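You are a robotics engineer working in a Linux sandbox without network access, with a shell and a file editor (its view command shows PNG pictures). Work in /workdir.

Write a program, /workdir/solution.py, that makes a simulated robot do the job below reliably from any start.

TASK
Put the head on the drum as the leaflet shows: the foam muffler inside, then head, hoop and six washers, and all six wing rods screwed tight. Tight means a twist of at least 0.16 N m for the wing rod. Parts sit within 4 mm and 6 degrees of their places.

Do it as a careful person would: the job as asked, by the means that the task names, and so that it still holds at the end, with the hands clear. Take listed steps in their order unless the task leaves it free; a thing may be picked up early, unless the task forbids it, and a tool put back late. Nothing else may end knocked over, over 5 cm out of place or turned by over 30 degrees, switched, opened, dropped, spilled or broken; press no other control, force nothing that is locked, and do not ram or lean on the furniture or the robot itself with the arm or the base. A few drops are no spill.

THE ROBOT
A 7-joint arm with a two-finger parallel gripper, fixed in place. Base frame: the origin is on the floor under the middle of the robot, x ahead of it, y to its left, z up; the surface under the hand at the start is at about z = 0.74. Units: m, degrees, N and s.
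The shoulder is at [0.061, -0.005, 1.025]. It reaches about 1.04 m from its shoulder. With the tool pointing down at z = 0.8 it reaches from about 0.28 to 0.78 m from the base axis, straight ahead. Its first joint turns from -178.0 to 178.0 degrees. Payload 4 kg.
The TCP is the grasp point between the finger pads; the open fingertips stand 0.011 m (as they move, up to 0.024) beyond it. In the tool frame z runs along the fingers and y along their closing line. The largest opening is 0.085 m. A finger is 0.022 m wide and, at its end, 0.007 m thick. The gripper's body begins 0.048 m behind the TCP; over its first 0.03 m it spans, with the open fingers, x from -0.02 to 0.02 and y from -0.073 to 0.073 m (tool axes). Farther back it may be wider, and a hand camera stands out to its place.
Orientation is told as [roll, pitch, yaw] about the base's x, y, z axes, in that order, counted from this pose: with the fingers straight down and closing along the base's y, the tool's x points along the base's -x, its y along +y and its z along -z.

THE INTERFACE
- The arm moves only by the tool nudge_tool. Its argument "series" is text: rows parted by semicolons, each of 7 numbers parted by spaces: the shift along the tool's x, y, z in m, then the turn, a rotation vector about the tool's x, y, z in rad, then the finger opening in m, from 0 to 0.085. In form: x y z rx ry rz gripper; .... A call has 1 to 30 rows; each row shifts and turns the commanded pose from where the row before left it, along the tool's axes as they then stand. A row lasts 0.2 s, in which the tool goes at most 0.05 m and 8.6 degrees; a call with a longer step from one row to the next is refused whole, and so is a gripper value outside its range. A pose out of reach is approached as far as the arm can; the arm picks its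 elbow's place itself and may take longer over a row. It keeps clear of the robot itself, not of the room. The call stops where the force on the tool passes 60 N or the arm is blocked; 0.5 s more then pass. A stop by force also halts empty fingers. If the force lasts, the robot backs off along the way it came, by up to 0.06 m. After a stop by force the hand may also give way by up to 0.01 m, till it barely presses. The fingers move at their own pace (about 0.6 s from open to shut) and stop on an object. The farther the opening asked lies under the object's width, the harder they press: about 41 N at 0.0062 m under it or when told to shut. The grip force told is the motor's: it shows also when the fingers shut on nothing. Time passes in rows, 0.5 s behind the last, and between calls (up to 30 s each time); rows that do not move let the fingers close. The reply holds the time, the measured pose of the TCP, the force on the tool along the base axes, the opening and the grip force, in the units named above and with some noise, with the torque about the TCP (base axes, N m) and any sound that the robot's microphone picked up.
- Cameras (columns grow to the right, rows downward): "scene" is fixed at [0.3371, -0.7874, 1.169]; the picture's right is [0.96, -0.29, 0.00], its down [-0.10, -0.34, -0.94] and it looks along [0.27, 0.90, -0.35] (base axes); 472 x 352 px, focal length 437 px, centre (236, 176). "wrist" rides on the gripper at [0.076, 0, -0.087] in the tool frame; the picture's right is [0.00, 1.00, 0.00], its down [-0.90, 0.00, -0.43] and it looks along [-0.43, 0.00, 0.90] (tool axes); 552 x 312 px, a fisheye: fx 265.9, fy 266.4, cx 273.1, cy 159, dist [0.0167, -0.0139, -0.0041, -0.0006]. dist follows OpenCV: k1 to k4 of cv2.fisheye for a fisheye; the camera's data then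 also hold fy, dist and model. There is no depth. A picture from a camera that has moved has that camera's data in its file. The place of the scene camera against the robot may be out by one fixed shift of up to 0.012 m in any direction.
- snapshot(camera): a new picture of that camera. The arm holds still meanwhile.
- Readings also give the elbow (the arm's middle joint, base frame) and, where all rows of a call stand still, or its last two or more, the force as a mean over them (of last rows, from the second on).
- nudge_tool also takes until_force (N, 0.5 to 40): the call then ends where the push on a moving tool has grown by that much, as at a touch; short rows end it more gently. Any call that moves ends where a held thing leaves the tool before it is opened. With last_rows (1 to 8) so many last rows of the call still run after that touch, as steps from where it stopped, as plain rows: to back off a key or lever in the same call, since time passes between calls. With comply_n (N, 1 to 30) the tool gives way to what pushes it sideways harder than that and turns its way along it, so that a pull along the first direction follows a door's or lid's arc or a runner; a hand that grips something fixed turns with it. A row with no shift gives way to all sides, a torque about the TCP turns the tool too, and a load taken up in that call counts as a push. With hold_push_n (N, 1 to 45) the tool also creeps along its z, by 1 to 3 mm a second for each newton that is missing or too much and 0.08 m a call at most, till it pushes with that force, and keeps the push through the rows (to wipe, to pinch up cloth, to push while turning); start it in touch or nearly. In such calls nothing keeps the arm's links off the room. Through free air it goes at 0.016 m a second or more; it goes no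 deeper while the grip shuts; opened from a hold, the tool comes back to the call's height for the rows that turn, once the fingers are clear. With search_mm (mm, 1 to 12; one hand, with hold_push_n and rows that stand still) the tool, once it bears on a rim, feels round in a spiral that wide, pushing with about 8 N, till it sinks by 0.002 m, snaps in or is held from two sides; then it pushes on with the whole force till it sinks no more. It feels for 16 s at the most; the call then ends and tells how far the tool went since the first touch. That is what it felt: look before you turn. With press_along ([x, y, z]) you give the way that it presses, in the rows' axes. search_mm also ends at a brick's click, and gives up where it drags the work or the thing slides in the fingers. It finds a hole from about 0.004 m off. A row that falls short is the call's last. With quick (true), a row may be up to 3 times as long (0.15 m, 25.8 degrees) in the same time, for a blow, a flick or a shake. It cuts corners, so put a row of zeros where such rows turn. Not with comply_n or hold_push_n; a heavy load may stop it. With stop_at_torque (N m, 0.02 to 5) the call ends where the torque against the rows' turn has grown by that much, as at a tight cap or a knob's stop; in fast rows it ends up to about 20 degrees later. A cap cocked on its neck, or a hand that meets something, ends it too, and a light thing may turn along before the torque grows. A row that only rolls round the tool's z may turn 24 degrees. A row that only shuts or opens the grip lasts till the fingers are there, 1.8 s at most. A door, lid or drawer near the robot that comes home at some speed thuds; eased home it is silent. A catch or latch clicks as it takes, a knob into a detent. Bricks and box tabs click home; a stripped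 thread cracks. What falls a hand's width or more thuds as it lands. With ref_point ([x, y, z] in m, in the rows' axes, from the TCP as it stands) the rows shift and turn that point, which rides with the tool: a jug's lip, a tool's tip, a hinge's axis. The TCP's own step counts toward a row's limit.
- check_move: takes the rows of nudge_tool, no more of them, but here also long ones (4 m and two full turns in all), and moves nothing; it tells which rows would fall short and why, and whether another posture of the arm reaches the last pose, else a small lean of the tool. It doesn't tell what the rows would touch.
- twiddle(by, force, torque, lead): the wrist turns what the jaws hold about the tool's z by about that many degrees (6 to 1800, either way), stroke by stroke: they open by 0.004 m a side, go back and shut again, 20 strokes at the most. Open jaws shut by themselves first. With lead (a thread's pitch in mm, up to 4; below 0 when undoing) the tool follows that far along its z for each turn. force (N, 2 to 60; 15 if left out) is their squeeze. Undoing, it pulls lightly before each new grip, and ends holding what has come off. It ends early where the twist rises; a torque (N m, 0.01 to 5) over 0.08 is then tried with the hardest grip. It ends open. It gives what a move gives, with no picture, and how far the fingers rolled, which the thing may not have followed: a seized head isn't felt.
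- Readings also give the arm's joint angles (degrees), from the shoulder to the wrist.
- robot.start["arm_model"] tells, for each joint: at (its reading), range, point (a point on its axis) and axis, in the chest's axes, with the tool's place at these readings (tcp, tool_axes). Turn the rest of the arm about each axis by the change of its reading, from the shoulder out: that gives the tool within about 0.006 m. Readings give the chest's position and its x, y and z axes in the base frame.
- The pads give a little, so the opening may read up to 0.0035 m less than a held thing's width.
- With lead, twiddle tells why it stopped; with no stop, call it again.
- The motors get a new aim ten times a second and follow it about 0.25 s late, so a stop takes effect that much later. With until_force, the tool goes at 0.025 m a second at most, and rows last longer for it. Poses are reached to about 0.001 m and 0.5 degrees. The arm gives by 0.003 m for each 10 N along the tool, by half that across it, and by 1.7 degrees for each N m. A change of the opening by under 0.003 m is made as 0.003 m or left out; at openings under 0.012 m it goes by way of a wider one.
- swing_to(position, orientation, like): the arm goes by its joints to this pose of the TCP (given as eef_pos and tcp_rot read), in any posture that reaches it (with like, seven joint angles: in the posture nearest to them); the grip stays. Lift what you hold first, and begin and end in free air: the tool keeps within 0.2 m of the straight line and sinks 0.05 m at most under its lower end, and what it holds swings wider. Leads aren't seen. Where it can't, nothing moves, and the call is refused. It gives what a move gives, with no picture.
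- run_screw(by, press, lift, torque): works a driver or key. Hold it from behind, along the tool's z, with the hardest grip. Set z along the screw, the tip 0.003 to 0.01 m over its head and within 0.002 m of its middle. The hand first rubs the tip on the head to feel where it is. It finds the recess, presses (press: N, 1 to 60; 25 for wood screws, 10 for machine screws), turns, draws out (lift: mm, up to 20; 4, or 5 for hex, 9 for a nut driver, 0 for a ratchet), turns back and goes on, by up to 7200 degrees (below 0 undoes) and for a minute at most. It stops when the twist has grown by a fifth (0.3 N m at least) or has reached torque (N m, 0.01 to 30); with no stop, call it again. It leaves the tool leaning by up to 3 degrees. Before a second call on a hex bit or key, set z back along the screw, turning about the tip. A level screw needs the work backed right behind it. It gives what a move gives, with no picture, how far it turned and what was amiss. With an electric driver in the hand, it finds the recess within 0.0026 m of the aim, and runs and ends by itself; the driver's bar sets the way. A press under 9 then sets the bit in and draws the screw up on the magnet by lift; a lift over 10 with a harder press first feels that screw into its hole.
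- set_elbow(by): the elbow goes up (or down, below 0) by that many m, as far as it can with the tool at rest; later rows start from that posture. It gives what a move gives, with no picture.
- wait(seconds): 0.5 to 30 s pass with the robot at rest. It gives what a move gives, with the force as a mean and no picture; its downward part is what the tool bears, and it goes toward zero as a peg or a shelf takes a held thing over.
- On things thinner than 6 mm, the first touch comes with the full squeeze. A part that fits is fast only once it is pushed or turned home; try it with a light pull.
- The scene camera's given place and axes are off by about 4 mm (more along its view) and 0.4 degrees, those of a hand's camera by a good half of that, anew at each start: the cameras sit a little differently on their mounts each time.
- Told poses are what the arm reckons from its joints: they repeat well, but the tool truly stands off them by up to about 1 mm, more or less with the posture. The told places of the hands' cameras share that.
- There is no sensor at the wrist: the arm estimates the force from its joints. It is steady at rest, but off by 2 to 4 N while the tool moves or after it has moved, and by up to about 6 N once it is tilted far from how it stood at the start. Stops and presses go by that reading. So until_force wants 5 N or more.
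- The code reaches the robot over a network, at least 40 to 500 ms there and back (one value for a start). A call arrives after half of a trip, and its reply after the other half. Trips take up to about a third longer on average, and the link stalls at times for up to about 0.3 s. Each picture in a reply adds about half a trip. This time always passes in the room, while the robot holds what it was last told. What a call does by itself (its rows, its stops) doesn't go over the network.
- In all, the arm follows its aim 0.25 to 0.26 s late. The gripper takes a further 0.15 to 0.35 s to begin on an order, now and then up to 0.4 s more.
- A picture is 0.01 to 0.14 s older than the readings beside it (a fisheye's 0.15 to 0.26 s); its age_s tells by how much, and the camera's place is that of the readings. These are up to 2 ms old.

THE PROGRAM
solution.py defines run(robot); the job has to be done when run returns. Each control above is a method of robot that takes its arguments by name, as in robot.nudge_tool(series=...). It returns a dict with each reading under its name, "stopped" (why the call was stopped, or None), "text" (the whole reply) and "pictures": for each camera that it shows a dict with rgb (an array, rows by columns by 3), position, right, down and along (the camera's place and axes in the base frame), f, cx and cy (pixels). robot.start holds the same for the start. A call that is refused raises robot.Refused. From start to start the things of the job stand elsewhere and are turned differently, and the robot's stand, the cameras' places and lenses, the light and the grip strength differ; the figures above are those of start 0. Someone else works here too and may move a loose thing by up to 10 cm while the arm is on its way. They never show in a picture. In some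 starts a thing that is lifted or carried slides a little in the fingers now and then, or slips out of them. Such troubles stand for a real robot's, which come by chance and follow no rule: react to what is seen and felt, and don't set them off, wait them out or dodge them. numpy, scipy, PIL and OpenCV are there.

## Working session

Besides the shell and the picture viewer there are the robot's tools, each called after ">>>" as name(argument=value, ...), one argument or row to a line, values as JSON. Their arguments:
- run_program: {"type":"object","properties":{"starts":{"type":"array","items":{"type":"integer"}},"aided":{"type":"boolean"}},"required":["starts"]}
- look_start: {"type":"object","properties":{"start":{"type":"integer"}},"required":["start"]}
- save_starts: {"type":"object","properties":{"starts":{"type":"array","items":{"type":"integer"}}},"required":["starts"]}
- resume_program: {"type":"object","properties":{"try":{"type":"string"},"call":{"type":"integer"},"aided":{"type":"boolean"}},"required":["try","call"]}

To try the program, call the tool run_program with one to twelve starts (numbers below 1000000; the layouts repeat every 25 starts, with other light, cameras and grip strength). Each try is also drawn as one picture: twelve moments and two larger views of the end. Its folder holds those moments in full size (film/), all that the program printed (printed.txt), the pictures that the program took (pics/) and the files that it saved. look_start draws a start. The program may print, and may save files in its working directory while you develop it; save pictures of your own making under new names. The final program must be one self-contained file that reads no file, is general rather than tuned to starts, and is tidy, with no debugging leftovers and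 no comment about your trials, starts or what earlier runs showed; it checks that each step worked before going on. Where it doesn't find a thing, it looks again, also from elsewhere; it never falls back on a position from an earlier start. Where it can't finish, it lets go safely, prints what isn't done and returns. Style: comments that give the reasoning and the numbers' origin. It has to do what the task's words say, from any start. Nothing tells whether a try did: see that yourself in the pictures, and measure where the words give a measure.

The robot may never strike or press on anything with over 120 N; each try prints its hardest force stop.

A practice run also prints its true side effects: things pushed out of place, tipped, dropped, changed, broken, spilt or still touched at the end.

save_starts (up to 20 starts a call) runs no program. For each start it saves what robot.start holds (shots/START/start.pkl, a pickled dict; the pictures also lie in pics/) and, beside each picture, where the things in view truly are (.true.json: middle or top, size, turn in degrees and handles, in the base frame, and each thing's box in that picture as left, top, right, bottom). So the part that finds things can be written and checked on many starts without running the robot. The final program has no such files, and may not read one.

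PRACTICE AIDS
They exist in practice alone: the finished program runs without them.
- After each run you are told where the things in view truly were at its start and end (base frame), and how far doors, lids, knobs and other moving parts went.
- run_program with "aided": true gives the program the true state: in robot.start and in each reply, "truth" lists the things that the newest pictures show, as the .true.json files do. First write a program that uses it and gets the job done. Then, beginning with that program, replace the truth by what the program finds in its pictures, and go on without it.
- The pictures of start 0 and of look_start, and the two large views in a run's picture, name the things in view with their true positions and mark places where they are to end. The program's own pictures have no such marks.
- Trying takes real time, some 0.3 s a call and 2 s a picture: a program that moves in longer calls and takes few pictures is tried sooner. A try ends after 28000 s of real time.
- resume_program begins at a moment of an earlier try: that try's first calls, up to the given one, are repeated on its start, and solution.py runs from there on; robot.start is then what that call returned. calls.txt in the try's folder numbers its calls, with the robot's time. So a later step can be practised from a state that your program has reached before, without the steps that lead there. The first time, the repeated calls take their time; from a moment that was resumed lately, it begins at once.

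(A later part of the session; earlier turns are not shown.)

```bash
cd /workdir && cat src/g_rods.py src/h_things.py
```

```text
# ---------------------------------------------------------------------------- finding the wing rods

class Rod:
    """A wing rod. Its frame sits in the middle of the wing, with z toward the tip and x along the wing.
    The wing is 32 x 7 mm and reaches from z = -7 to 9 mm, then come a neck, a collar and the shank."""
    TOP, COLLAR, TIP = -0.007, 0.023, 0.058
    SHAPE = Shape([np.array([(sx * x, sy * 0.0035, z) for sx in (-1, 1) for sy in (-1, 1) for x, z in
                             ((0.0145, -0.007), (0.016, -0.005), (0.016, 0.0035), (0.0145, 0.0055), (0.005, 0.009))]),
                   barrel(0.0038, 0.009, 0.02, 12), barrel(0.0063, 0.02, COLLAR, 12),
                   np.vstack([barrel(0.00225, COLLAR, 0.054, 12), ring(0.001, TIP, n=6)])], "rod")
    STEM_SHAPE = Shape(SHAPE.parts[2:], "rod")
    # Balls that fill the wing and the stem.
    WING = np.array([(x, y, z, 0.0015) for x in np.linspace(-0.0135, 0.0135, 6) for y in (-0.002, 0.002)
                     for z in (-0.005, -0.0005, 0.004)])
    STEM = np.array([(0, 0, z, 0.004 if z < 0.023 else 0.00225) for z in np.linspace(0.011, 0.056, 16)])
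    BALLS = np.vstack([WING, STEM])

    def __init__(self, p, R, hole=None, merit=0.0, share=0.0):
        self.p, self.R, self.hole, self.merit, self.share = p, R, hole, merit, share
        self.axis, self.tip = R[:, 2], p + R[:, 2] * self.TIP
        self.score = merit + 400 * share        # a rod in plain view has about 650
        neck, collar = p + 0.007 * self.axis, p + self.COLLAR * self.axis
        self.solids = [Box(p, R, [0.016, 0.0035, 0.007]), Cylinder(neck, collar, 0.005),
                       Cylinder(collar, self.tip, 0.00225)]

    def polished(self, views, play):
        p, R, share = fit(views, self.SHAPE, self.p, self.R, play, spans=(3, 2, 2))
        return Rod(p, R, self.hole, self.merit, share)


def rod_merit(views, evidence, places, axes):
    """For rods at these poses: the area (mm2, as a mean over the pictures) of rod-like pixels that each
    would cover, less that of others."""
    points = places[:, None] + Rod.BALLS[:, :3] @ axes.transpose(0, 2, 1)
    n, merit = len(Rod.WING), np.zeros(len(places))
    for view, image in zip(views, evidence):
        sight = np.abs(unit(places.mean(0) - view.origin) @ axes)
        pixels = view.project(points)
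        values = view.sample(image, pixels) * view.shows(points, pixels)
        merit += values[:, :n].mean(1) * (sight @ [7 * 14, 32 * 14, 32 * 7])
        merit += values[:, n:] @ Rod.STEM[:, 3] * 6000 * np.sqrt(1.0001 - sight[:, 2] ** 2)
    return merit / len(views)


def loose_rod(views, evidence, spot, solids, seed):
    """The rod that best fits the pictures with its wing near the spot: random tries, narrowed down in
    rounds about the best few of them. Cutting into a solid or floating costs merit."""
    rng = np.random.default_rng(seed)
    axes = Rotation.random(1500, rng).as_matrix()
    axes = axes[(axes[:, 2, 2] < 0.5) & (spot[2] + Rod.TIP * axes[:, 2, 2] > TABLE - 0.008)]
    places = spot + rng.normal(0, 0.002 * (seed + 1), (len(axes), 3))
    for spread, kept in ((1, 24), (0.8, 16), (0.6, 10), (0.45, 6), (0.3, 4), (0.2, 3), (0.1, 2), (0, 1)):
        gap = clearance(places, axes, Rod.BALLS, solids)
        merit = rod_merit(views, evidence, places, axes) - 20000 * np.maximum(np.abs(gap) - 0.0015, 0)
        best = np.resize(np.argsort(-merit)[:kept], 300)
        size = spread * (np.arange(300) >= kept)[:, None] * rng.uniform(0.3, 1.2, (300, 1))
        places = places[best] + size * rng.normal(0, 0.003, (300, 3))
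        axes = axes[best] @ Rotation.from_rotvec(size * rng.normal(0, [0.12, 0.12, 0.5], (300, 3))).as_matrix()
    return Rod(places[0], axes[0], None, merit.max()).polished(views, [0.002] * 3 + [8] * 3)


def standing_rod(views, evidence, place, hole=None):
    """The upright rod that best fits the pictures with its wing at this place."""
    axes = np.array([frame(-UP, heading(yaw)) for yaw in range(0, 180, 5)])
    merit = rod_merit(views, evidence, np.tile(place, (len(axes), 1)), axes)
    return Rod(place, axes[merit.argmax()], hole, merit.max()).polished(views, [0.002, 0.002, 0, 0, 0, 8])


def rod_evidence(view):
    return (cv2.GaussianBlur(view.rod, (0, 0), 1.0) - 0.4) * view.free


def erase(view, image, parts):
    """Blanks what the picture shows of these convex parts."""
    mask = np.zeros(image.shape, np.uint8)
    for part in parts:
        cv2.fillConvexPoly(mask, cv2.convexHull(view.project(part).round().astype(np.int32)), 1)
    image[cv2.dilate(mask, np.ones((5, 5))) > 0] = 0


def seen_hole(view, hole):
    """Where an empty hole of the rack shows in the picture, if it does."""
    if angle(view.origin - hole, UP) < 35:
        p, _, share = fit([view], HOLE, hole, np.eye(3), [0.006, 0.006, 0, 0, 0, 0], (7, 4, 2, 2))
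        around = view.project(p + ring(0.0055))        # bare wood, or it is a rod's neck in its collar
        if share > 0.85 and view.sample(view.free, around).min() > 0.5 and view.sample(view.rod, around).mean() < 0.25:
            return p
    return None


def racked_rod(views, evidence, board, k):
    """The rod that stands in this hole of the rack, if any."""
    hole = board.rack_holes[k]
    place = hole + UP * Rod.COLLAR
    near = [i for i, view in enumerate(views) if all(view.shows(p, view.project(p)) for p in place + ring(0.008, n=4))]
    near = sorted(near, key=lambda i: np.linalg.norm(views[i].origin - place))[:4]
    if not near or any(seen_hole(views[i], hole) is not None for i in near):
        return None
    rod = standing_rod([views[i] for i in near], [evidence[i] for i in near], place, k)
    REJECT(rod, rod.merit > 25 and rod.share > 0.55)
    return rod if rod.merit > 25 and rod.share > 0.55 else None


def find_rods(views, board, corner, far_corner, others, chrome, least):
    """All rods of at least that score whose wings are in this part of the board's frame and not in one of
    the other things. The chrome parts of the drum look like rods, and are blanked."""
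    evidence, rods = [rod_evidence(view) for view in views], []
    for view, image in zip(views, evidence):
        erase(view, image, chrome)

    def note(rod):
        rods.append(rod)
        for view, image in zip(views, evidence):
            erase(view, image, [rod.p + part @ rod.R.T for part in Rod.SHAPE.parts])

    def blobs(points):
        return votes(views, [cv2.GaussianBlur(image, (0, 0), 3.5) for image in evidence], points)

    for k, hole in enumerate(board.rack_holes):
        if np.all((corner < board.local(hole)[:2]) & (board.local(hole)[:2] < far_corner)):
            rod = racked_rod(views, evidence, board, k)
            if rod is not None:
                note(rod)
    solids = board.solids + others
    points = board.grid(corner, far_corner, 0.004, np.arange(TABLE + 0.004, 0.86, 0.005))
    # A wing is at most half its length off what it rests on, or a neck's length over the rack.
    gap = gaps(points[:, None], 0, board.solids)
    points = points[(gap > 0.002) & ((gap < 0.018) | (board.rack.distance(points) < 0.03))]
    points = points[gaps(points[:, None], 0, others) > 0.002]
    for spot in peaks(points, blobs(points), 0.05, 0.012)[:40]:
        near = [k for k, view in enumerate(views) if view.shows(spot, view.project(spot))]
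        near = sorted(near, key=lambda k: np.linalg.norm(views[k].origin - spot))[:4]
        if len(near) < 2 or blobs(spot[None])[0] < 0.04:        # it was part of a rod found before
            continue
        tries = []
        for seed in range(5):
            tries.append(loose_rod([views[k] for k in near], [evidence[k] for k in near], spot, solids, seed))
            rod = max(tries, key=lambda rod: rod.score)
            if rod.share > 0.65 or rod.merit < 25 * seed:       # plainly right, or nothing there
                break
        REJECT(rod, rod.merit > 90 and rod.share > 0.3 and rod.score > least)
        if rod.merit > 90 and rod.share > 0.3 and rod.score > least:
            note(rod)
    return rods


# ---------------------------------------------------------------------------- finding the other things

def six(radius=0.121):
    """The places of the lugs or the ears about the drum's axis."""
    return np.array([radius * heading(60 * k) for k in range(6)])


def marks(*rings):
    return np.vstack([np.column_stack([points, np.full(len(points), weight / len(points))])
                      for points, weight in rings])


def spots(inner, outer):
    """Marks for six round steel parts: paint at the inner radius and none at the outer, away from the drum."""
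    on = np.vstack([ring(inner, centre=c, n=4) for c in six()])
    off = np.vstack([ring(outer, centre=c, n=6) for c in six()])
    return marks((on, 1), (off[np.hypot(off[:, 0], off[:, 1]) > 0.12], -1))


# The frames of the shell, the hoop and the head are at the lugs' tops, the ears' tops and the film.
LUG_TOP, EAR_TOP, FILM_TOP, SHELL_FLOOR = 0.812, 0.828, 0.830, 0.766        # with all parts in place
EAR_ON_BOARD, FILM_ON_PEDESTAL = 0.768, 0.800
SHELL = Shape([ring(r, centre=c) for c in six() for r in (0.008, 0.0045)], solid=False, core=0.116)
HOOP = Shape([ring(r, centre=c) for c in six() for r in (0.012, 0.0047)], solid=False, core=0.116)
EAR = Shape(HOOP.parts[:2], solid=False, core=0.116)
LUG = Shape(SHELL.parts[:2], solid=False, core=0.116)
HEAD = Shape([ring(0.032, n=48), barrel(0.107, -0.013, -0.004, 96)], solid=False)
HOLE = Shape([ring(0.0028)], "dark")
WASHER = Shape([barrel(0.008, -0.0045, 0.0045)], "red")      # its body; a stem goes 3 mm further down
WASHER_TOP = Shape(WASHER.parts + [ring(0.008, 0.0045), ring(0.0046, 0.0045)], solid=False)
WING = Shape(Rod.SHAPE.parts[:1], "black")
MUFFLER = Shape([barrel(0.0275, -0.0305, 0.0305, 48)], "foam")
STANDING_MUFFLER = Shape(MUFFLER.parts + [ring(0.0275, 0.0305, n=48)], "foam", solid=False)
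PATTERNS = {SHELL: ("steel", spots(0.0055, 0.012), range(0, 60, 2)),
            HOOP: ("steel", spots(0.0085, 0.016), range(0, 60, 2)),
            HEAD: ("dark", marks((ring(0.027), 1), (ring(0.012), 0.5), (ring(0.038), -1.5)), [0])}
FLAT = [0.003, 0.003, 0, 0, 0, 2]       # play for a thing that lies level at a known height
FREE = [0.005, 0.005, 0.008, 6, 6, 2]


def find_round(views, shape, guess):
    """The pose of the shell, the hoop or the head, or None: first it is sought level and near the guess,
    then as far off as someone may have moved it, then at any height and tilted."""
    paint, pattern, yaws = PATTERNS[shape]
    lifts = np.arange(0.752, 0.86, 0.012) - guess[2]
    for reach, lifts, play in ((0.012, [0], FLAT), (0.12, [0], FLAT), (0.09, lifts, FREE)):
        p, R = seek(views, paint, pattern, guess, reach, yaws, lifts)
        p, R, share = fit(views, shape, p, R, play, (4, 3, 2, 2) if play is FLAT else (14, 10, 7, 5, 3, 2, 2))
        LOG('   round', round(share, 2), p.round(4), round(bearing(R[:, 0]), 2), 'tilt %.1f' % angle(R[:, 2], UP))
        if share > 0.55:
            return p, R
    return None


def red_spots(view):
    """The pixels at the middles of red blobs, with their areas."""
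    red = ndimage.binary_fill_holes((view.red > 0.12) & (view.warm > 0.25) & (view.free > 0))
    _, _, stats, centres = cv2.connectedComponentsWithStats(red.astype(np.uint8))
    return zip(centres[1:], stats[1:, cv2.CC_STAT_AREA])


def level_washers(view, z):
    """The washers that stand level with their middles at this height, wholly in the picture."""
    found = []
    for pixel, area in red_spots(view):
        p = view.on_level(pixel, z)
        radius = 0.008 * view.focal[0] / np.linalg.norm(p - view.origin)
        if 0.7 < area / (np.pi * radius ** 2) < 1.9:
            p, _, share = fit([view], WASHER, p, np.eye(3), FLAT, (3, 2, 2))
            if share > 0.6 and view.sample(view.free, view.project(p + ring(0.01))).min() > 0.5:
                found.append(p)
    return found


def washer_near(view, place):
    """The washer about this place in a picture from above, if there is one, and whether it stands level."""
    red = [view.on_level(pixel, place[2]) for pixel, area in red_spots(view) if area > 60]
    p = min(red, key=lambda p: np.linalg.norm(p - place), default=None)
    if p is None or np.linalg.norm(p - place) > 0.02:
        return None, False
    _, R, share = fit([view], WASHER_TOP, p, np.eye(3), [0.002, 0.002, 0, 20, 20, 0], (3, 3, 2, 2, 2))
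    LOG('      washer tilt %.1f share %.2f' % (angle(R[:, 2], UP), share))
    return fit([view], WASHER, p, np.eye(3), FLAT, (3, 2, 2))[0], angle(R[:, 2], UP) < 6.5 and share > 0.72


def wing_near(view, place):
    """The upright rod whose wing is about this place in a picture from above, or None."""
    on = np.array([(x, 0, -Rod.TOP) for x in np.linspace(-0.013, 0.013, 9)])
    off = np.array([(x, y, -Rod.TOP) for x in np.linspace(-0.013, 0.013, 9) for y in (-0.0065, 0.0065)])
    p, R = seek([view], "black", marks((on, 1), (off, -1)), place, 0.009, range(0, 180, 6), [0])
    p, R, share = fit([view], WING, p, frame(-UP, R[:, 1]), [0.002, 0.002, 0, 0, 0, 6], (4, 3, 2, 2))
    inside = view.project(p + (on * [1, 1, -1]) @ R.T)
    LOG('      wing share %.2f red %.2f' % (share, view.sample(view.red, inside).max()))
    return Rod(p, R) if share > 0.55 and view.sample(view.red, inside).max() < 0.25 else None


def calibrate(views, board):
    """The camera's seat error and the board's place that best explain where the row of washers shows in
    pictures taken with the hand turned different ways. None if too few washers show."""
    z, seen = Board.STRIP_TOP + 0.0045, []
    for view in views:
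        for p in level_washers(view, z):
            k = np.argmin([np.linalg.norm(p - seat) for seat in board.washer_seats])
            if np.linalg.norm(p - board.washer_seats[k]) < 0.022:
                seen.append((view, k, view.project(p)))
    if len(seen) < 8:
        return None
    # How far the camera may sit off (as stated), and the board as its outline gave it.
    play = np.array([0.002, 0.002, 0.003, 0.004, 0.004, 0.004, 0.1, 0.1, 10])

    def misses(x):
        for view in views:
            view.seat(x[:6] * play[:6])
        seats = board.moved(*(x[6:] * play[6:])).washer_seats
        return np.concatenate([(view.project(at(seats[k], z)) - pixel) / 0.3 for view, k, pixel in seen] + [x])

    x = least_squares(misses, np.zeros(9), loss="soft_l1").x
    LOG('cal', len(seen), np.abs(misses(x)[:-9]).mean() * .3, x * play)
    return x[:6] * play[:6], board.moved(*(x[6:] * play[6:]))


def aligned(views, board):
    """The board turned about its washers and shifted so that the rack's holes are where they show."""
    pairs = [(seat, seat, 0.1) for seat in board.washer_seats]
    pairs += [(hole, seen_hole(view, hole), 1) for view in views for hole in board.rack_holes]
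    pairs = [pair for pair in pairs if pair[1] is not None]

    def misses(x):
        other = board.moved(*x)
        return np.concatenate([(other.place(*board.local(old)) - new)[:2] * weight / 0.0005
                               for old, new, weight in pairs])

    LOG('aligned', len(pairs) - 6)
    return board.moved(*least_squares(misses, np.zeros(3), loss="cauchy", x_scale=[1e-3, 1e-3, 0.1]).x)


def find_muffler(views, board, corner, far_corner):
    """The muffler's pose, standing or lying in this part of the board's frame, or None."""
    points = board.grid(corner, far_corner, 0.008, [0.768, 0.784, 0.797, 0.83])
    scores = votes(views, [cv2.GaussianBlur(view.foam, (0, 0), 14) for view in views], points)
    for spot in peaks(points, scores, 0.3, 0.04)[:3]:
        near = sorted(views, key=lambda view: np.linalg.norm(view.origin - spot))[:3]
        options = [fit(near, MUFFLER, spot, R, [0.01] * 3 + [12] * 3, (14, 9, 5, 3, 2, 2))
                   for R in [np.eye(3)] + [frame(heading(yaw), UP) for yaw in range(0, 180, 30)]]
        p, R, share = max(options, key=lambda option: option[2])
        LOG('   muffler', np.round([o[2] for o in options], 2), p.round(4), round(angle(R[:, 2], UP)))
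        if share > 0.36:        # in its black ring, half of its outline hardly shows
            if abs(R[2, 2]) > 0.85:
                upright = frame(R[:, 2] * np.sign(R[2, 2]), R[:, 1])
                p, R, share = fit(near, STANDING_MUFFLER, p, upright, [0.003] * 3 + [5] * 3, (3, 2, 2, 2))
            return p, R
    return None


def find_cloths(views, board):
    """The cloths beyond either end of the board, as heaps."""
    heaps = []
    for near, far in ((0.42, 0.7), (-0.7, -0.42)):
        points = board.grid((-0.36, near), (0.2, far), 0.012, np.arange(0.746, 0.81, 0.012))
        points = points[votes(views, [view.cloth for view in views], points) > 0.55]
        if len(points):
            heaps.append(Heap(points, 0.008))
    return heaps
```

```bash
cd /workdir && cat src/i_plan.py src/j_bench.py
```

```text
# ---------------------------------------------------------------------------- planning grasps

class Hold:
    """A way to take a thing: the tool's pose, the thing's width between the pads, the opening to come in
    with, the way out, the thing's pose and its bulk as balls, the opening to shut to, and how far the
    opening may then read off the width."""

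    def __init__(self, p, R, width, opening, way, thing_p, thing_R, balls, squeeze=0.0, slack=0.004):
        self.p, self.R, self.width, self.opening, self.way = p, R, width, opening, way
        self.balls, self.squeeze, self.slack, self.crowded = balls, squeeze, slack, False
        self.inner_p, self.inner_R = R.T @ (thing_p - p), R.T @ thing_R

    def load(self):
        return np.column_stack([self.inner_p + self.balls[:, :3] @ self.inner_R.T, self.balls[:, 3]])

    def tool_pose(self, p, R):
        """Where the tool has to be for the thing to have this pose."""
        axes = R @ self.inner_R.T
        return p - axes @ self.inner_p, axes

    def thing_pose(self, p, R):
        return p + R @ self.inner_p, R @ self.inner_R


def patch(half, low, high):
    return np.array([(u, s) for u in np.arange(0.0005 - half, half, 0.001) for s in np.arange(low, high, 0.001)])


class Face:
    """Where the pads can bear on a small thing: the width between them, the turns of the closing line about
    the thing's z, the face as points (a millimetre apart, across and along that z), how many of them make
    a sure hold, and points that the pads must stay off. `origin` and `axes` may replace the thing's frame."""

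    def __init__(self, width, rolls, points, enough, off_limits=np.zeros((0, 2)), origin=(0, 0, 0), axes=np.eye(3)):
        self.width, self.rolls, self.points, self.enough = width, rolls, points, enough
        self.off_limits, self.origin, self.axes = off_limits, origin, axes

    def holds(self, thing):
        """Tool poses that put the pads on this face and point downward: the places, the axes, how sure each
        hold is (up to 1), and a number shared by those with the same axes."""
        shifts = np.array([(x, z) for x in np.arange(-0.012, 0.0121, 0.002) for z in np.arange(-0.012, 0.0121, 0.001)])
        p, R, middle = thing.p + thing.R @ self.origin, thing.R @ self.axes, self.points.mean(0)
        found = []
        for roll, swing in product(self.rolls, range(-180, 180, 15)):
            axes = R @ turn(UP, roll - 90) @ turn([0, 1, 0], swing)
            if axes[2, 2] > -0.4 or abs(axes[2, 1]) > 0.45:
                continue
            c, s = heading(swing)[:2]

            def covered(plane):
                across, along = ((plane - middle) @ [[c, s], [-s, c]]).T
                return ((np.abs(across - shifts[:, :1]) < 0.011) & (along < shifts[:, 1:])).sum(1)

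            sure = np.minimum(covered(self.points) / self.enough, 1) * (covered(self.off_limits) == 0)
            for (x, z), value in zip(shifts[sure > 0.65], sure[sure > 0.65]):
                tcp = p + R[:, 2] * middle[1] + axes @ [x, 0, z - tip_reach(self.width)]
                # Of equally sure holds, those in the middle of the pads forgive most.
                found.append((tcp, axes, value - 5 * abs(x) - 2 * abs(z - 0.006), roll * 1000 + swing))
        return [np.array(column) for column in zip(*found)]


# A rod can be taken by its wing's ends or flats, by its shank or, as a last resort, from wing to tip.
ENDS = Face(0.032, [0, 180], patch(0.0035, -0.0045, 0.004), 50)
FLATS = Face(0.007, [90, 270], patch(0.015, -0.0065, 0.006), 150, patch(0.006, 0.012, 0.024))
SHANK = Face(0.0045, range(0, 360, 15), patch(0.005, 0.026, 0.054), 170, patch(0.008, 0.0, 0.025))
LENGTH = Face(0.065, [90, 270], patch(0.002, -0.0015, 0.002), 21, origin=(0, 0, 0.0255), axes=turn([1, 0, 0], 90))


def small_holds(thing, faces, fixed, loose, arm, upright):
    """Holds on a rod or a washer that the hand can reach and leave, best first. `fixed` solids must not be
    touched, but the fingertips may go down to a floor; `loose` ones are avoided where that can be. With
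    `upright`, holds count less the more the tool would have to lean to stand the thing up."""
    options = []
    for face in faces:
        columns = face.holds(thing)
        if not columns:
            continue
        opening = max(face.width + 0.008, 0.015)
        hand = hand_shape(opening)
        fine = clearance(columns[0], columns[1], hand_shape(face.width)[TIP_CORNERS], fixed) > -0.0002
        places, axes, sure, group = [column[fine] for column in columns]
        if not len(places):
            continue
        room = clearance(places + UP * 0.003, axes, hand, fixed)
        elbow_room = clearance(places + UP * 0.003, axes, hand, loose)
        lean = np.degrees(np.arccos(np.minimum(-axes[:, 2, 2], 1)))
        merit = 3 * sure + 700 * np.minimum(room, 0.003) + 600 * np.clip(elbow_room, -0.003, 0.003) - (lean / 50) ** 2
        if upright:
            merit -= (np.degrees(np.arccos(np.clip(axes[:, :, 2] @ thing.axis, -1, 1))) / 55) ** 2
            merit += 0.7 * (axes[:, :, 0] @ thing.axis > -0.3)         # the camera sees the tip
        merit[room < 0.0012] = -np.inf
        for g in np.unique(group):
            i = np.flatnonzero(group == g)[np.argmax(merit[group == g])]
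            if np.isfinite(merit[i]):
                options.append((merit[i], places[i], axes[i], face.width, opening, elbow_room[i]))
    lying = clearance(thing.p, thing.R, thing.BALLS, fixed)
    for merit, p, R, width, opening, elbow_room in sorted(options, key=lambda option: -option[0]):
        if not arm.reaches(p, R):
            continue
        for way in [UP] if thing.hole is not None else [UP, -R[:, 2], unit(UP - 3 * at(R[:, 2], 0))]:
            path = np.array([way * d for d in (0.008, 0.016, 0.025, 0.035, 0.05)]
                            + [way * 0.05 + UP * h for h in (0.02, 0.05)])
            if clearance(p + path, R, hand_shape(opening), fixed).min() > 0.001 \
                    and clearance(p + path, R, hand_shape(opening), loose).min() > min(elbow_room, 0.001) - 0.001 \
                    and clearance(thing.p + path, thing.R, thing.BALLS, fixed).min() > min(lying, 0) - 0.001 \
                    and arm.reaches(p + path[-2], R):
                hold = Hold(p, R, width, opening, way, thing.p, thing.R, thing.BALLS)
                hold.crowded = elbow_room < 0
                yield hold
                break


def balls_of(points, radius):
    return np.column_stack([points, np.full(len(points), radius)])


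def ranked(holds, fixed, arm, least_gap):
    """Of (cost, hold) pairs, the holds that the hand can come in to and lift from, best first."""
    options = []
    for cost, hold in holds:
        path = hold.p + np.outer([0, 0.012, 0.025, 0.05], hold.way)
        gap = clearance(path, hold.R, hand_shape(hold.opening), fixed).min()
        postures = arm.postures(hold.p, hold.R) if gap > least_gap else []
        if postures and arm.reaches(path[-1], hold.R):
            options.append((cost + 4000 * max(0.008 - gap, 0) + arm.strain(postures[0]), len(options), hold))
    return [hold for *_, hold in sorted(options)]


def muffler_holds(p, R):
    """(Cost, hold) pairs for the muffler: across its round side or, where it lies, across its ends."""
    balls = np.array([(0, 0, z, 0.029) for z in (-0.015, 0.015)])
    slants = [(0, 0)] + list(product((15, 30, 45, 60, 70), (0, 180)))
    for yaw, (lean, roll) in product(bearing(R[:, 2]) + np.arange(0, 360, 15), slants):
        axes = tool(yaw, lean, roll)
        along = abs(axes[:, 1] @ R[:, 2])
        if (along < 0.1 or along > 0.99) and (lean < 50 or abs(R[2, 2]) < 0.5):
            # The pads bear over the middle of a lying muffler and on the upper half of a standing one.
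            tcp = p - axes[:, 2] * 0.008 + R[:, 2] * R[2, 2] * 0.006
            width = 0.055 if along < 0.1 else 0.061
            yield 0.3 * lean, Hold(tcp, axes, width, width + 0.02, UP, p, R, balls, width - 0.017)


def head_holds(p, R):
    """(Cost, hold) pairs for the head: one pad 10 mm under its ring and one on top. The hand's body keeps
    off the table only if the fingers point down a little; the head tips into line as they shut."""
    balls = balls_of(np.vstack([ring(0.1, -0.007), ring(0.05, -0.007, n=12)]), 0.008)
    for azimuth in range(0, 360, 4):
        for dip in (23, 30):
            under = p + R @ (-0.107 * heading(azimuth) - 0.013 * UP)
            across = R @ (np.sin(np.radians(dip)) * heading(azimuth) + np.cos(np.radians(dip)) * UP)
            for side in (1, -1):
                axes = R @ tool(azimuth, 90 - dip, 90 * side)
                tcp, up = under + across * 0.009 + axes[:, 2] * (0.01 - tip_reach(0.018)), axes[:, 1] * side
                yield 10 * (dip - 23), Hold(tcp, axes, 0.014, 0.036, -axes[:, 2], tcp + 0.0045 * up + 0.1195 * axes[:, 2],
                                            frame(up, np.cross(up, axes[:, 2])), balls, slack=0.01)


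def hoop_holds(p, R, depth):
    """(Cost, hold) pairs for the hoop: from above, on its wall between two ears, best where that lies highest.
    16 mm under its top, the wall steps out by 4 mm into a skirt."""
    balls = balls_of(np.vstack([ring(0.105, -0.006), six()]), 0.01)
    width = 0.007 if depth > 0.016 else 0.003
    for azimuth in range(30, 360, 60):
        wall = R @ ((0.103 + width / 2) * heading(azimuth) + UP * (0.016 - depth + tip_reach(width)))
        for side in (90, -90):
            yield -8000 * wall[2], Hold(p + wall, R @ tool(azimuth + side), width, 0.026, R[:, 2], p, R, balls)


def best_placing(hold, poses, solids, arm, least_gap):
    """Of the thing's poses (cost, place, axes), the number of the one that the hand can best bring it down to
    and let go at; None if there is none."""
    options = []
    for k, (cost, p, R) in enumerate(poses):
        p, R = hold.tool_pose(p, R)
        gap = clearance(p + np.outer([0, 0.02], UP), R, hand_shape(hold.opening), solids).min()
        if gap > least_gap:
            # The last joint is near its limit when the camera is on the robot's side of the tool.
            inward = -unit(at(p, 0)) @ R[:, 0]
            options.append((cost + 4000 * max(0.008 - gap, 0) + 10 * inward, k, p, R))
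    found = []
    for cost, k, p, R in sorted(options, key=lambda option: option[0]):
        postures = arm.postures(p, R)
        if postures and arm.reaches(p + UP * 0.04, R):
            found.append((cost + arm.strain(postures[0]), k))
            if len(found) == 25:
                break
    return min(found)[1] if found else None


# ---------------------------------------------------------------------------- looking about

class Bench:
    """What is known of the things on the table, and the ways to look at them."""

    def __init__(self, robot):
        self.robot, self.arm = robot, Arm(robot)
        self.mount = np.zeros(6)
        self.gain = colour_gain(robot.start["pictures"]["wrist"]["rgb"])
        self.board = self.shell = self.head = self.hoop = self.muffler = None
        self.rods, self.cloths = [], []
        self.washers, self.screwed = {}, {}     # on the drum, by the number of the lug

    def parts(self):
        """The drum's parts as solids, but for the rods."""
        solids = []
        if self.shell is not None:
            p, R = self.shell
            solids += [post(p, Board.TOP, 0.829, 0.1015, 0.0945),
                       post(p, Board.TOP, SHELL_FLOOR + 0.003, 0.1)]
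            solids += [Box(p + R @ (lug * 0.94) - UP * 0.02, R @ turn(UP, 60 * k), [0.016, 0.008, 0.02])
                       for k, lug in enumerate(six())]
        if self.head is not None:
            p, R = self.head
            solids += [Cylinder(p - 0.013 * R[:, 2], p, 0.107)]
        if self.hoop is not None:
            p, R = self.hoop
            solids += [Cylinder(p - 0.014 * R[:, 2], p + 0.016 * R[:, 2], 0.106, 0.103)]
            solids += [Cylinder(p + R @ (ear - 0.003 * UP), p + R @ ear, 0.012) for ear in six()]
        if self.muffler is not None:
            p, R = self.muffler
            solids += [Cylinder(p - 0.0305 * R[:, 2], p + 0.0305 * R[:, 2], 0.0275)]
        return solids + [post(p, EAR_TOP, EAR_TOP + 0.009, 0.008) for p in self.washers.values()]

    def chrome(self):
        """The hoop, the lugs and the glossy shell, as convex parts."""
        (p, R), (centre, axes) = self.hoop, self.shell
        wall = [np.vstack([barrel(r, -0.015, 0.017, 36)[[k, (k + 1) % 36, k + 36, (k + 1) % 36 + 36]]
                           for r in (0.101, 0.11)]) for k in range(36)]
        return [p + part @ R.T for part in wall + [ear + ring(0.014, n=8) for ear in six()]] \
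            + [centre + part @ axes.T for part in [lug + barrel(0.009, -0.04, 0, 8) for lug in six()]
               + [barrel(0.103, Board.TOP - LUG_TOP, 0.017)]]

    def fixed(self):
        """All that the hand must not touch."""
        standing = [rod for rod in self.rods if rod.hole is not None] + list(self.screwed.values())
        return self.board.solids + [self.board.leaflet] + self.parts() + [s for rod in standing for s in rod.solids]

    def loose(self):
        """What takes no harm from a light touch."""
        return self.cloths + [solid for rod in self.rods if rod.hole is None for solid in rod.solids]

    def solids(self):
        return self.fixed() + self.loose() if self.board else []

    def lugs(self):
        return self.shell[0] + six() @ self.shell[1].T

    def ears(self):
        return self.hoop[0] + six() @ self.hoop[1].T

    def free_places(self, room):
        """Places on the table before the board with that much room about them, each with a cost."""
        places = self.board.grid((-0.27, -0.3), (-0.22, 0.4), 0.04, [TABLE])
        gap = np.min([solid.distance(places + UP * 0.02) for solid in self.solids()], 0)
        return [(300 * max(0.1 - g, 0), p) for g, p in zip(gap, places) if g > room and 0.4 < np.hypot(*p[:2]) < 0.62]

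    def go(self, p, R):
        self.arm.travel(p, R, self.solids())

    def picture(self, screened=False):
        """A picture from where the hand is. `screened` takes the shell and the head to hide what is behind."""
        arm = self.arm
        arm.rest()          # the picture is up to 0.26 s older than the readings
        screens = list(self.board.solids) if self.board else []
        if screened:
            screens += [post(self.shell[0], Board.TOP, 0.829, 0.1015),
                        Cylinder(self.head[0] - 0.013 * self.head[1][:, 2], self.head[0], 0.107)]
        reply = self.robot.snapshot(camera="wrist")
        KEEP(self, reply)
        return View(reply["pictures"]["wrist"], self.mount, self.gain, (arm.p, arm.R, arm.opening), screens)

    def vantage(self, eye, target, yaws):
        """A pose of the tool that has its camera at the eye and the target clear of the fingers in the
        picture, or None. The camera is best on the far side of the tool, for the last joint's sake."""
        arm, solids, hand = self.arm, self.solids(), hand_shape(0.085)
        options = [tool(bearing(eye) + 180 + yaw, -lean) for yaw in yaws for lean in (12, 2, 24, -10, 36, -22, 48)]
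        if len(yaws) > 1 and abs(arm.q[6]) < 70 and arm.aim_R[2, 2] < -0.85:
            options.insert(0, arm.aim_R)
        found = []
        for R in options:
            x, y, z = R.T @ unit(target - eye)
            p = eye - R @ CAMERA
            if 5 < np.degrees(np.arctan2(-x, z)) < 29 and abs(y) < 0.45 and clearance(p, R, hand, solids) > 0.016:
                found += [(arm.kin.awkward(q), len(found), p, R) for q in arm.postures(p, R)[:1]]
                if found and (found[-1][0] < 20 or len(found) == 4):
                    break
        return min(found)[2:] if found else None

    def looks(self, target, offsets, most=9, screened=False, yaws=(0, 25, -25, 50, -50, 80, -80, 115, -115)):
        """Pictures of the target from these offsets in the board's axes, or from higher up or nearer to the
        robot if need be; but no two from nearly the same place."""
        views = []
        for offset in offsets:
            eye = target + self.board.axes @ offset
            eyes = [eye + UP * up - unit(at(eye, 0)) * back for up, back in
                    ((0, 0), (0.02, 0), (0, 0.03), (0.04, 0), (0.02, 0.06), (0.07, 0.03), (0.04, 0.12), (0.1, 0.2))]
            poses = (self.vantage(eye, target, yaws) for eye in eyes
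                     if all(angle(eye - target, view.origin - target) > 14 for view in views))
            pose = next(filter(None, poses), None)
            if pose is not None:
                self.arm.grip = 0.085
                self.go(*pose)
                views.append(self.picture(screened))
            if len(views) == most:
                break
        if not views:
            raise Mishap("there is no place to look from")
        return views

    def look_down(self, target, yaws):
        """A picture of a small thing with the tool upright and the camera all but straight over it. Thus an
        error in its height hardly shifts it, and the camera's own error is the same wherever it is used."""
        options = []
        for yaw in yaws:
            R = tool(yaw)
            p = target + UP * 0.175 + R @ ([0.015, 0, 0] - CAMERA)
            postures = self.arm.postures(p, R)
            if postures and clearance(p, R, hand_shape(round(self.arm.grip, 3)), self.solids()) > 0.008:
                options.append((self.arm.strain(postures[0]) + 0.2 * abs(postures[0][6]), yaw, p, R))
        if not options:
            return self.looks(target, [(0, 0, 0.18)])[0]
        self.go(*min(options, key=lambda option: option[0])[2:])
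        return self.picture()

    def look_at_lug(self, k, height, other_way=False):
        """A picture from over lug k, always with the tool turned the same way, unless the other is asked for."""
        lug = at(self.lugs()[k], height)
        outward = bearing(lug - self.shell[0])
        yaws = sorted((outward, outward + 180), key=lambda yaw: abs(wrap(yaw - bearing(lug) - 180)))
        return self.look_down(lug, [yaws[other_way]])

    @staticmethod
    def sight(view, shape, pose, k):
        """Where lug or ear k of a part at about this pose shows, and the share of its outline that does."""
        axes = pose[1] @ turn(UP, 60 * k)
        p, _, share = fit([view], shape, pose[0], axes, [0.003, 0.003, 0, 0, 0, 0], (6, 4, 2, 2))
        return p + 0.121 * axes[:, 0], share

    def measure_lugs(self):
        """Betters the shell's pose by close looks at two opposite lugs, while the hoop doesn't yet hide them."""
        (near, clear), (far, sharp) = [self.sight(self.look_at_lug(k, LUG_TOP), LUG, self.shell, k) for k in (3, 0)]
        LUGLOG(self, near, far, clear, sharp)
        if min(clear, sharp) > 0.5 and abs(np.linalg.norm(far - near) - 0.242) < 0.003:
            self.shell = (near + far) / 2, turn(UP, bearing(far - near))

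    def find_the_board(self):
        """The board from the first picture or, failing that, from pictures all round."""
        arm = self.arm
        views = [View(self.robot.start["pictures"]["wrist"], self.mount, self.gain, (arm.p, arm.R, arm.opening))]
        board, share = find_board(views)
        for azimuth in (0, 45, -45, 85, -85):
            if share > 0.28:
                break
            self.go(0.5 * heading(azimuth) + UP * 1.08, tool(azimuth + 180, -15))
            views.append(self.picture())
            board, share = find_board(views)
        if share <= 0.28:
            raise Failed("the work board is not in sight")
        self.set_board(board)

    def set_board(self, board):
        """Until they are looked at, the big parts are taken to be where the board has room for them."""
        self.board = board
        self.shell = board.place(0.035, 0, LUG_TOP), board.axes
        self.hoop = board.place(0.025, -0.295, EAR_ON_BOARD), board.axes
        self.head = board.place(0.022, 0.295, FILM_ON_PEDESTAL), board.axes

    def calibrate(self):
        views = []
        for shift in (0.0, 0.03, -0.03):
            row = self.board.place(Board.ROW, -0.29 + shift, Board.STRIP_TOP)
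            for yaw, offset in ((-85, (0, -0.03, 0.2)), (0, (0, 0, 0.18)), (85, (0, 0.03, 0.2))):
                views += self.looks(row, [offset], yaws=[yaw])
            result = calibrate(views, self.board)
            if result is not None:
                self.mount = result[0]
                self.set_board(result[1])
                return
        raise Failed("the washers are not in sight")

    def tour(self, wide):
        """Pictures of the table before the board and of the board about the rack or, with `wide`, of all."""
        front = (-0.52, -0.38, -0.23, -0.08, 0.07, 0.21, 0.34, 0.47) if wide else (-0.22, -0.09, 0.05, 0.2, 0.33, 0.46)
        stops = [(-0.25, b) for b in front] + [(-0.085, b) for b in reversed(front) if wide or b > -0.1]
        stops += [(0.08, b) for b in front if wide]
        views = []
        for a, b in stops:
            with suppress(Mishap):      # the far corners may be out of reach
                views += self.looks(self.board.place(a + 0.02, b, 0.76), [(-0.02, 0, 0.25)], screened=True)
        return views

    def survey(self, wide=False):
        """Looks for the cloths and the rods; gives the pictures."""
        views = self.tour(wide)
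        self.cloths = find_cloths(views, self.board)
        self.board = aligned(views, self.board)
        corners = ((-0.38, -0.62), (0.2, 0.6)) if wide else ((-0.35, -0.25), (0.03, 0.55))
        self.rods = find_rods(views, self.board, *corners, self.parts() + self.cloths, self.chrome(), 250)
        SHOW(self, 'survey')
        return views

    def study(self, p, least):
        """Looks closely at the rods about a place, from the side that the rack doesn't hide, and gives the
        one nearest to it, if any has that score."""
        a, b, _ = self.board.local(p)
        side = 1 if a > Board.ROW else -1
        offsets = [(u * side, v, 0.155) for u, v in ((0.012, -0.055), (0.055, 0), (0.012, 0.055), (0, 0), (-0.05, 0))]
        views = self.looks(p, offsets, 3, screened=True)
        found = find_rods(views, self.board, (a - 0.075, b - 0.075), (a + 0.075, b + 0.075),
                          self.parts() + self.cloths, self.chrome(), least)
        self.rods = found + [rod for rod in self.rods if (rod.hole is not None or np.linalg.norm(rod.p - p) > 0.035)
                             and all(np.linalg.norm(rod.p - new.p) > 0.018 for new in found)]
        SHOW(self, 'study', found)
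        return min([rod for rod in found if rod.hole is None and np.linalg.norm(rod.p - p) < 0.05],
                   key=lambda rod: np.linalg.norm(rod.p - p), default=None)

    def over(self, p):
        return self.looks(p, [(-0.02, -0.06, 0.25), (-0.02, 0.06, 0.25), (-0.1, 0, 0.25)], 2)

    def locate(self, shape, guess):
        """Looks for the shell, the head or the hoop about the guess, then all over the board. Its pose is
        told so that the lugs keep their numbers, and the ears get those of their lugs."""
        places = [guess] + [self.board.place(a, b, guess[2]) for a in (0.02, -0.17) for b in (0.3, 0.15, 0, -0.15, -0.3)]
        for place in sorted(places, key=lambda place: np.linalg.norm(place - guess)):
            views = self.over(place)
            pose = find_round(views, shape, place)
            if pose is not None and np.linalg.norm((pose[0] - place)[:2]) > 0.03:
                views = self.over(pose[0])
                pose = find_round(views, shape, pose[0])
            if pose is not None:
                ROUND(self, shape, pose, views)
                sixths = round(wrap(bearing(self.shell[1][:, 0]) - bearing(pose[1][:, 0])) / 60)
                return pose[0], pose[1] @ turn(UP, 60 * sixths)
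        raise Failed("a part of the drum is not in sight")

    def locate_shell(self):
        self.shell = self.locate(SHELL, self.shell[0])

    def locate_muffler(self, guess):
        """Looks closely for the muffler about the guess, or else all over the table first."""
        for _ in range(4):
            if guess is None:
                pose = find_muffler(self.tour(wide=True), self.board, (-0.38, -0.6), (0.2, 0.6))
            else:
                a, b, _ = self.board.local(guess)
                views = self.looks(guess, [(0, -0.07, 0.2), (-0.07, 0, 0.2), (0, 0.07, 0.2)])
                pose = find_muffler(views, self.board, (a - 0.15, b - 0.2), (a + 0.15, b + 0.2))
                if pose is not None and np.linalg.norm(pose[0] - guess) < 0.04:
                    self.muffler = pose
                    MUFF(self, pose)
                    return
            guess = pose and pose[0]
        raise Failed("the muffler is not in sight")
```

```bash
cd /workdir && cat src/k_hand.py src/l_rack.py
```

```text
# ---------------------------------------------------------------------------- taking and putting down

class Hand:
    """Takes things, lets go of them, and gets clear after a mishap."""

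    def __init__(self, bench):
        self.bench, self.arm = bench, bench.arm
        self.hold = self.lost_at = None

    def grip(self, hold):
        """Comes in along the hold's way and shuts the fingers; a mishap if they don't find the thing."""
        arm, bench = self.arm, self.bench
        arm.grip = hold.opening
        bench.go(hold.p + hold.way * 0.05, hold.R)
        arm.move(hold.p + hold.way * 0.012, step=0.015, until_force=12)
        if not arm.stopped:
            arm.refine()
            # Heights are known to a millimetre or two, so a hold that reaches to the floor feels for it.
            floor = clearance(hold.p, hold.R, hand_shape(hold.width)[TIP_CORNERS], bench.board.solids)
            feel = floor < 0.002 and hold.way[2] > 0.5
            last = [(hold.p + UP * 0.003, hold.R), (hold.p - UP * (floor + 0.004), hold.R)] if feel else [(hold.p, hold.R)]
            arm.follow(last, step=0.002 if feel else 0.004, until_force=6 if feel else 9)
            ST(arm, 'down floor %.4f off %s' % (floor, (arm.p - hold.p).round(4)))
            if feel and arm.stopped:
                arm.shift(UP * (floor + tip_reach(hold.width) - tip_reach(hold.opening)))
        if np.linalg.norm(arm.p - hold.p) < 0.007:
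            arm.set_grip(hold.squeeze)
            ST(arm, 'shut')
            if self.has(hold):
                self.hold, arm.load = hold, hold.load()
                return
        self.let_go(hold.opening, hold.way)
        raise Mishap("the fingers missed a thing")

    def has(self, hold):
        arm = self.arm
        if hold.squeeze > 0.02:     # foam yields to the opening asked, and shows only by its force
            return arm.reply["grasp_force"] > 1.5
        return arm.opening > 0.0015 and abs(arm.opening - hold.width) < hold.slack

    def take(self, hold, lift=0.07):
        """Grips a thing and lifts it."""
        arm = self.arm
        self.grip(hold)
        out = hold.p + (hold.way if hold.way[2] > 0.5 else UP) * 0.05
        arm.follow([(out, hold.R), (out + UP * (lift - 0.05), hold.R)], step=0.012)
        ST(arm, 'lifted')
        arm.report_trouble()
        self.check()

    def check(self):
        if not self.has(self.hold):
            raise Mishap("a thing slipped from the fingers")

    def open(self, opening):
        self.arm.set_grip(opening)
        self.hold, self.arm.load = None, np.zeros((0, 4))

    def let_go(self, opening, way=UP):
        self.open(opening)
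        self.arm.shift(way * 0.05, step=0.012)

    def lay_down(self, pose, opening=None):
        """Brings the held thing down to a pose, or as far as it goes, and lets go."""
        p, R = self.hold.tool_pose(*pose)
        self.bench.go(p + UP * 0.03, R)
        self.check()
        self.arm.move(p, step=0.005, until_force=6)
        self.let_go(opening or self.hold.opening)

    def feel_in(self, p, R, offsets, over, within):
        """Lowers the held thing toward a hole, from so far over the tool's place p and at each of the offsets
        in turn, till it gets within so much of that place. True if it does."""
        arm = self.arm
        for offset in offsets:
            arm.move(p + offset + UP * over, R, step=0.004)
            arm.report_trouble()
            arm.refine()
            arm.move(p + offset, step=min(0.003, over / 4), until_force=6)
            ST(arm, 'probe %s short %.4f' % ((offset * 1000).round(1), arm.p[2] - p[2]))
            self.check()
            if arm.p[2] < p[2] + within:
                return True
            arm.move(at(arm.aim_p, p[2] + over))
        return False

    def get_clear(self):
        """Puts back what is still in the fingers, and lifts the hand."""
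        arm, hold = self.arm, self.hold
        arm.rest()
        arm.rebase()
        if hold is not None and self.has(hold):
            try:
                self.bench.go(hold.p + UP * 0.06, hold.R)
                arm.move(hold.p - UP * 0.002, step=0.005, until_force=6)
            except Failed:
                arm.move(at(arm.p, TABLE), step=0.005, until_force=6)
            self.let_go(hold.opening, hold.way)
        self.open(max(arm.opening + 0.006, 0.03))
        arm.move(arm.raised(arm.p, arm.R, arm.q, 0.93)[0], step=0.02)

    def whereabouts(self, guess):
        """Where to look for the thing of the last try: at the guess, unless it was lost on the way."""
        return guess if self.lost_at is None else at(self.lost_at, 0.785)

    @contextmanager
    def mending(self):
        """Runs one try at a step, and gets clear if it ends in a mishap. If a thing was lost, it notes where."""
        self.lost_at = None
        try:
            yield
        except Mishap as mishap:
            LOG('MISHAP', mishap, 't', self.arm.reply['clock'])
            if self.hold is not None and not self.has(self.hold):
                self.lost_at = self.hold.thing_pose(self.arm.p, self.arm.R)[0]
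                DROPPED(self.bench)
            self.get_clear()


# ---------------------------------------------------------------------------- standing the rods in the rack

class Racking:
    """The rods lie about, but can be screwed in only when held from above. So each is taken with the tool
    leaning toward its tip, turned upright and stood in the rack. One that lies badly for that is first
    laid down elsewhere."""
    DEPTH = 0.016       # how far into its hole a rod is put before it is let slide home

    def __init__(self, hand):
        self.hand, self.bench, self.arm = hand, hand.bench, hand.arm

    def hole_poses(self, holes):
        """Poses of a rod put into these holes, each with a cost: far holes are a last resort, and rods
        that still lie by a hole would be harder to get at."""
        bench, poses = self.bench, []
        for k in holes:
            hole = bench.board.rack_holes[k]
            cost = 30 * (not self.arm.reaches(hole + UP * 0.09, tool(bearing(hole) + 180)))
            cost += sum(12 for rod in bench.rods if rod.hole is None and np.linalg.norm((rod.p - hole)[:2]) < 0.06)
            poses += [(cost, hole + UP * (Rod.TIP - self.DEPTH), frame(-UP, heading(yaw)))
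                      for yaw in range(0, 360, 15)]
        return poses

    def table_poses(self, rod):
        """Poses of the rod laid on free table with its tip pointing away from the robot."""
        poses, flat = [], at(rod.axis, 0) + 1e-6
        level = turn_onto(rod.axis, 0.8 * unit(flat) + 0.2 * rod.axis) @ rod.R
        for cost, p in self.bench.free_places(0.06):
            for yaw in (-60, -35, 35, 60):
                R = turn(UP, bearing(p) + yaw - bearing(level[:, 2])) @ level
                low = clearance(p, R, Rod.BALLS, [])
                poses.append((cost + 30 * np.linalg.norm(p - rod.p), p + UP * (0.003 - low), R))
        return poses

    def plan(self, rod, force):
        """A hold on the rod, the hole to put it in (None for the table) and its pose there; or None. Only
        with `force` may the fingers push other rods aside."""
        bench, arm = self.bench, self.arm
        rods, bench.rods = bench.rods, [other for other in bench.rods if other is not rod]
        fixed, loose = bench.fixed(), bench.loose()
        holes = [k for k in range(6) if all(other.hole != k for other in rods)]
        ways = (((ENDS, FLATS), True, self.hole_poses(holes), 0.003),
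                ((ENDS, FLATS, SHANK, LENGTH), False, self.table_poses(rod), -0.001))
        bench.rods = rods
        for faces, upright, poses, least_gap in ways:
            for hold in islice(small_holds(rod, faces, fixed, loose, arm, upright), 8):
                k = None if hold.crowded and not force else best_placing(hold, poses, fixed + loose, arm, least_gap)
                if k is not None:
                    return hold, holes[k // 24] if upright else None, poses[k][1:]
        return None

    def stand(self, k, pose):
        """Brings the held rod over hole k, looks at its tip and the hole, and puts it in. The camera can't
        tell how far off the tip is, so that way is felt out. False if the hole isn't found."""
        arm, bench, hold = self.arm, self.bench, self.hand.hold
        p, R = hold.tool_pose(*pose)
        bench.go(p + UP * (self.DEPTH + 0.008), R)
        view = bench.picture()
        rod = Rod(*hold.thing_pose(arm.p, arm.R))
        place, axes, share = fit([view], Rod.STEM_SHAPE, rod.p, rod.R, [0.0007] * 3 + [3] * 3, (8, 5, 3, 2, 2))
        tip = Rod(place, axes).tip if share > 0.4 else rod.tip
        hole = bench.board.rack_holes[k]
        seen, _, clear = fit([view], HOLE, hole, np.eye(3), [0.001] * 3 + [0] * 3, (5, 3, 2))
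        miss = at((seen if clear > 0.6 else hole) - tip, 0)
        LOG('   hover share %.2f tip moved %s hole %.2f moved %s miss %s' % (share, (tip - rod.tip).round(4), clear, (seen - hole).round(4), miss.round(4)))
        TRUE_ROD(bench, hold)
        ahead = unit(at(hole - view.origin, 0))
        offsets = [(x * ahead + y * np.cross(UP, ahead)) / 1000 for x, y in
                   ((0, 0), (-2, 0), (2, 0), (-4, 0), (4, 0), (1, 2), (1, -2), (-1, 2), (-1, -2), (-6, 0), (6, 0))]
        return self.hand.feel_in(at(arm.p + miss, p[2]), R, offsets, self.DEPTH + 0.004, self.DEPTH / 2)

    def move(self, rod, hold, k, pose):
        hand, bench = self.hand, self.bench
        PLAN(rod, hold, k, pose)
        bench.rods.remove(rod)
        try:
            hand.take(hold)
        except Mishap:
            bench.rods.append(rod)
            raise
        if k is not None and self.stand(k, pose):
            hand.let_go(hold.opening)
            bench.rods.append(Rod(pose[0] - UP * (Rod.TIP - Rod.COLLAR - self.DEPTH), pose[1], k))
            return
        if k is not None:
            self.arm.shift(UP * 0.03)
            poses = self.table_poses(rod)
            k = best_placing(hold, poses, bench.solids(), self.arm, -0.001)
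            if k is None:
                raise Mishap("there is no room to lay a rod down")
            pose = poses[k][1:]
        hand.lay_down(pose)
        bench.rods.append(Rod(*pose))

    def run(self, force):
        """Racks the loose rods that can be got at, those nearest to the rack first, while it is empty."""
        bench, passed = self.bench, []
        for _ in range(16):
            waiting = [rod for rod in bench.rods if rod.hole is None
                       and all(np.linalg.norm(rod.p - p) > 0.015 for p in passed)]
            if not waiting:
                return
            rod = min(waiting, key=lambda rod: bench.board.rack.distance(rod.p))
            with self.hand.mending():
                rod = bench.study(rod.p + 0.012 * rod.axis, 300 if force else 375)
                plan = rod and self.plan(rod, force)
                if plan:
                    self.move(rod, *plan)
                elif rod:
                    LOG('no plan', bench.board.local(rod.p))
                    passed.append(rod.p)
            if self.hand.lost_at is not None:
                bench.rods.append(Rod(at(self.hand.lost_at, Board.TOP), np.eye(3)))      # to be looked for there

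    def rack_all(self):
        """Goes on till pictures show a rod in the rack for each lug that has none."""
        bench = self.bench
        for _ in range(4):
            for force in (False, False, True):
                self.run(force)
            bench.survey()
            if len(bench.rods) + len(bench.screwed) < 6:
                bench.survey(wide=True)
            if sum(rod.hole is not None for rod in bench.rods) + len(bench.screwed) >= 6:
                return
```

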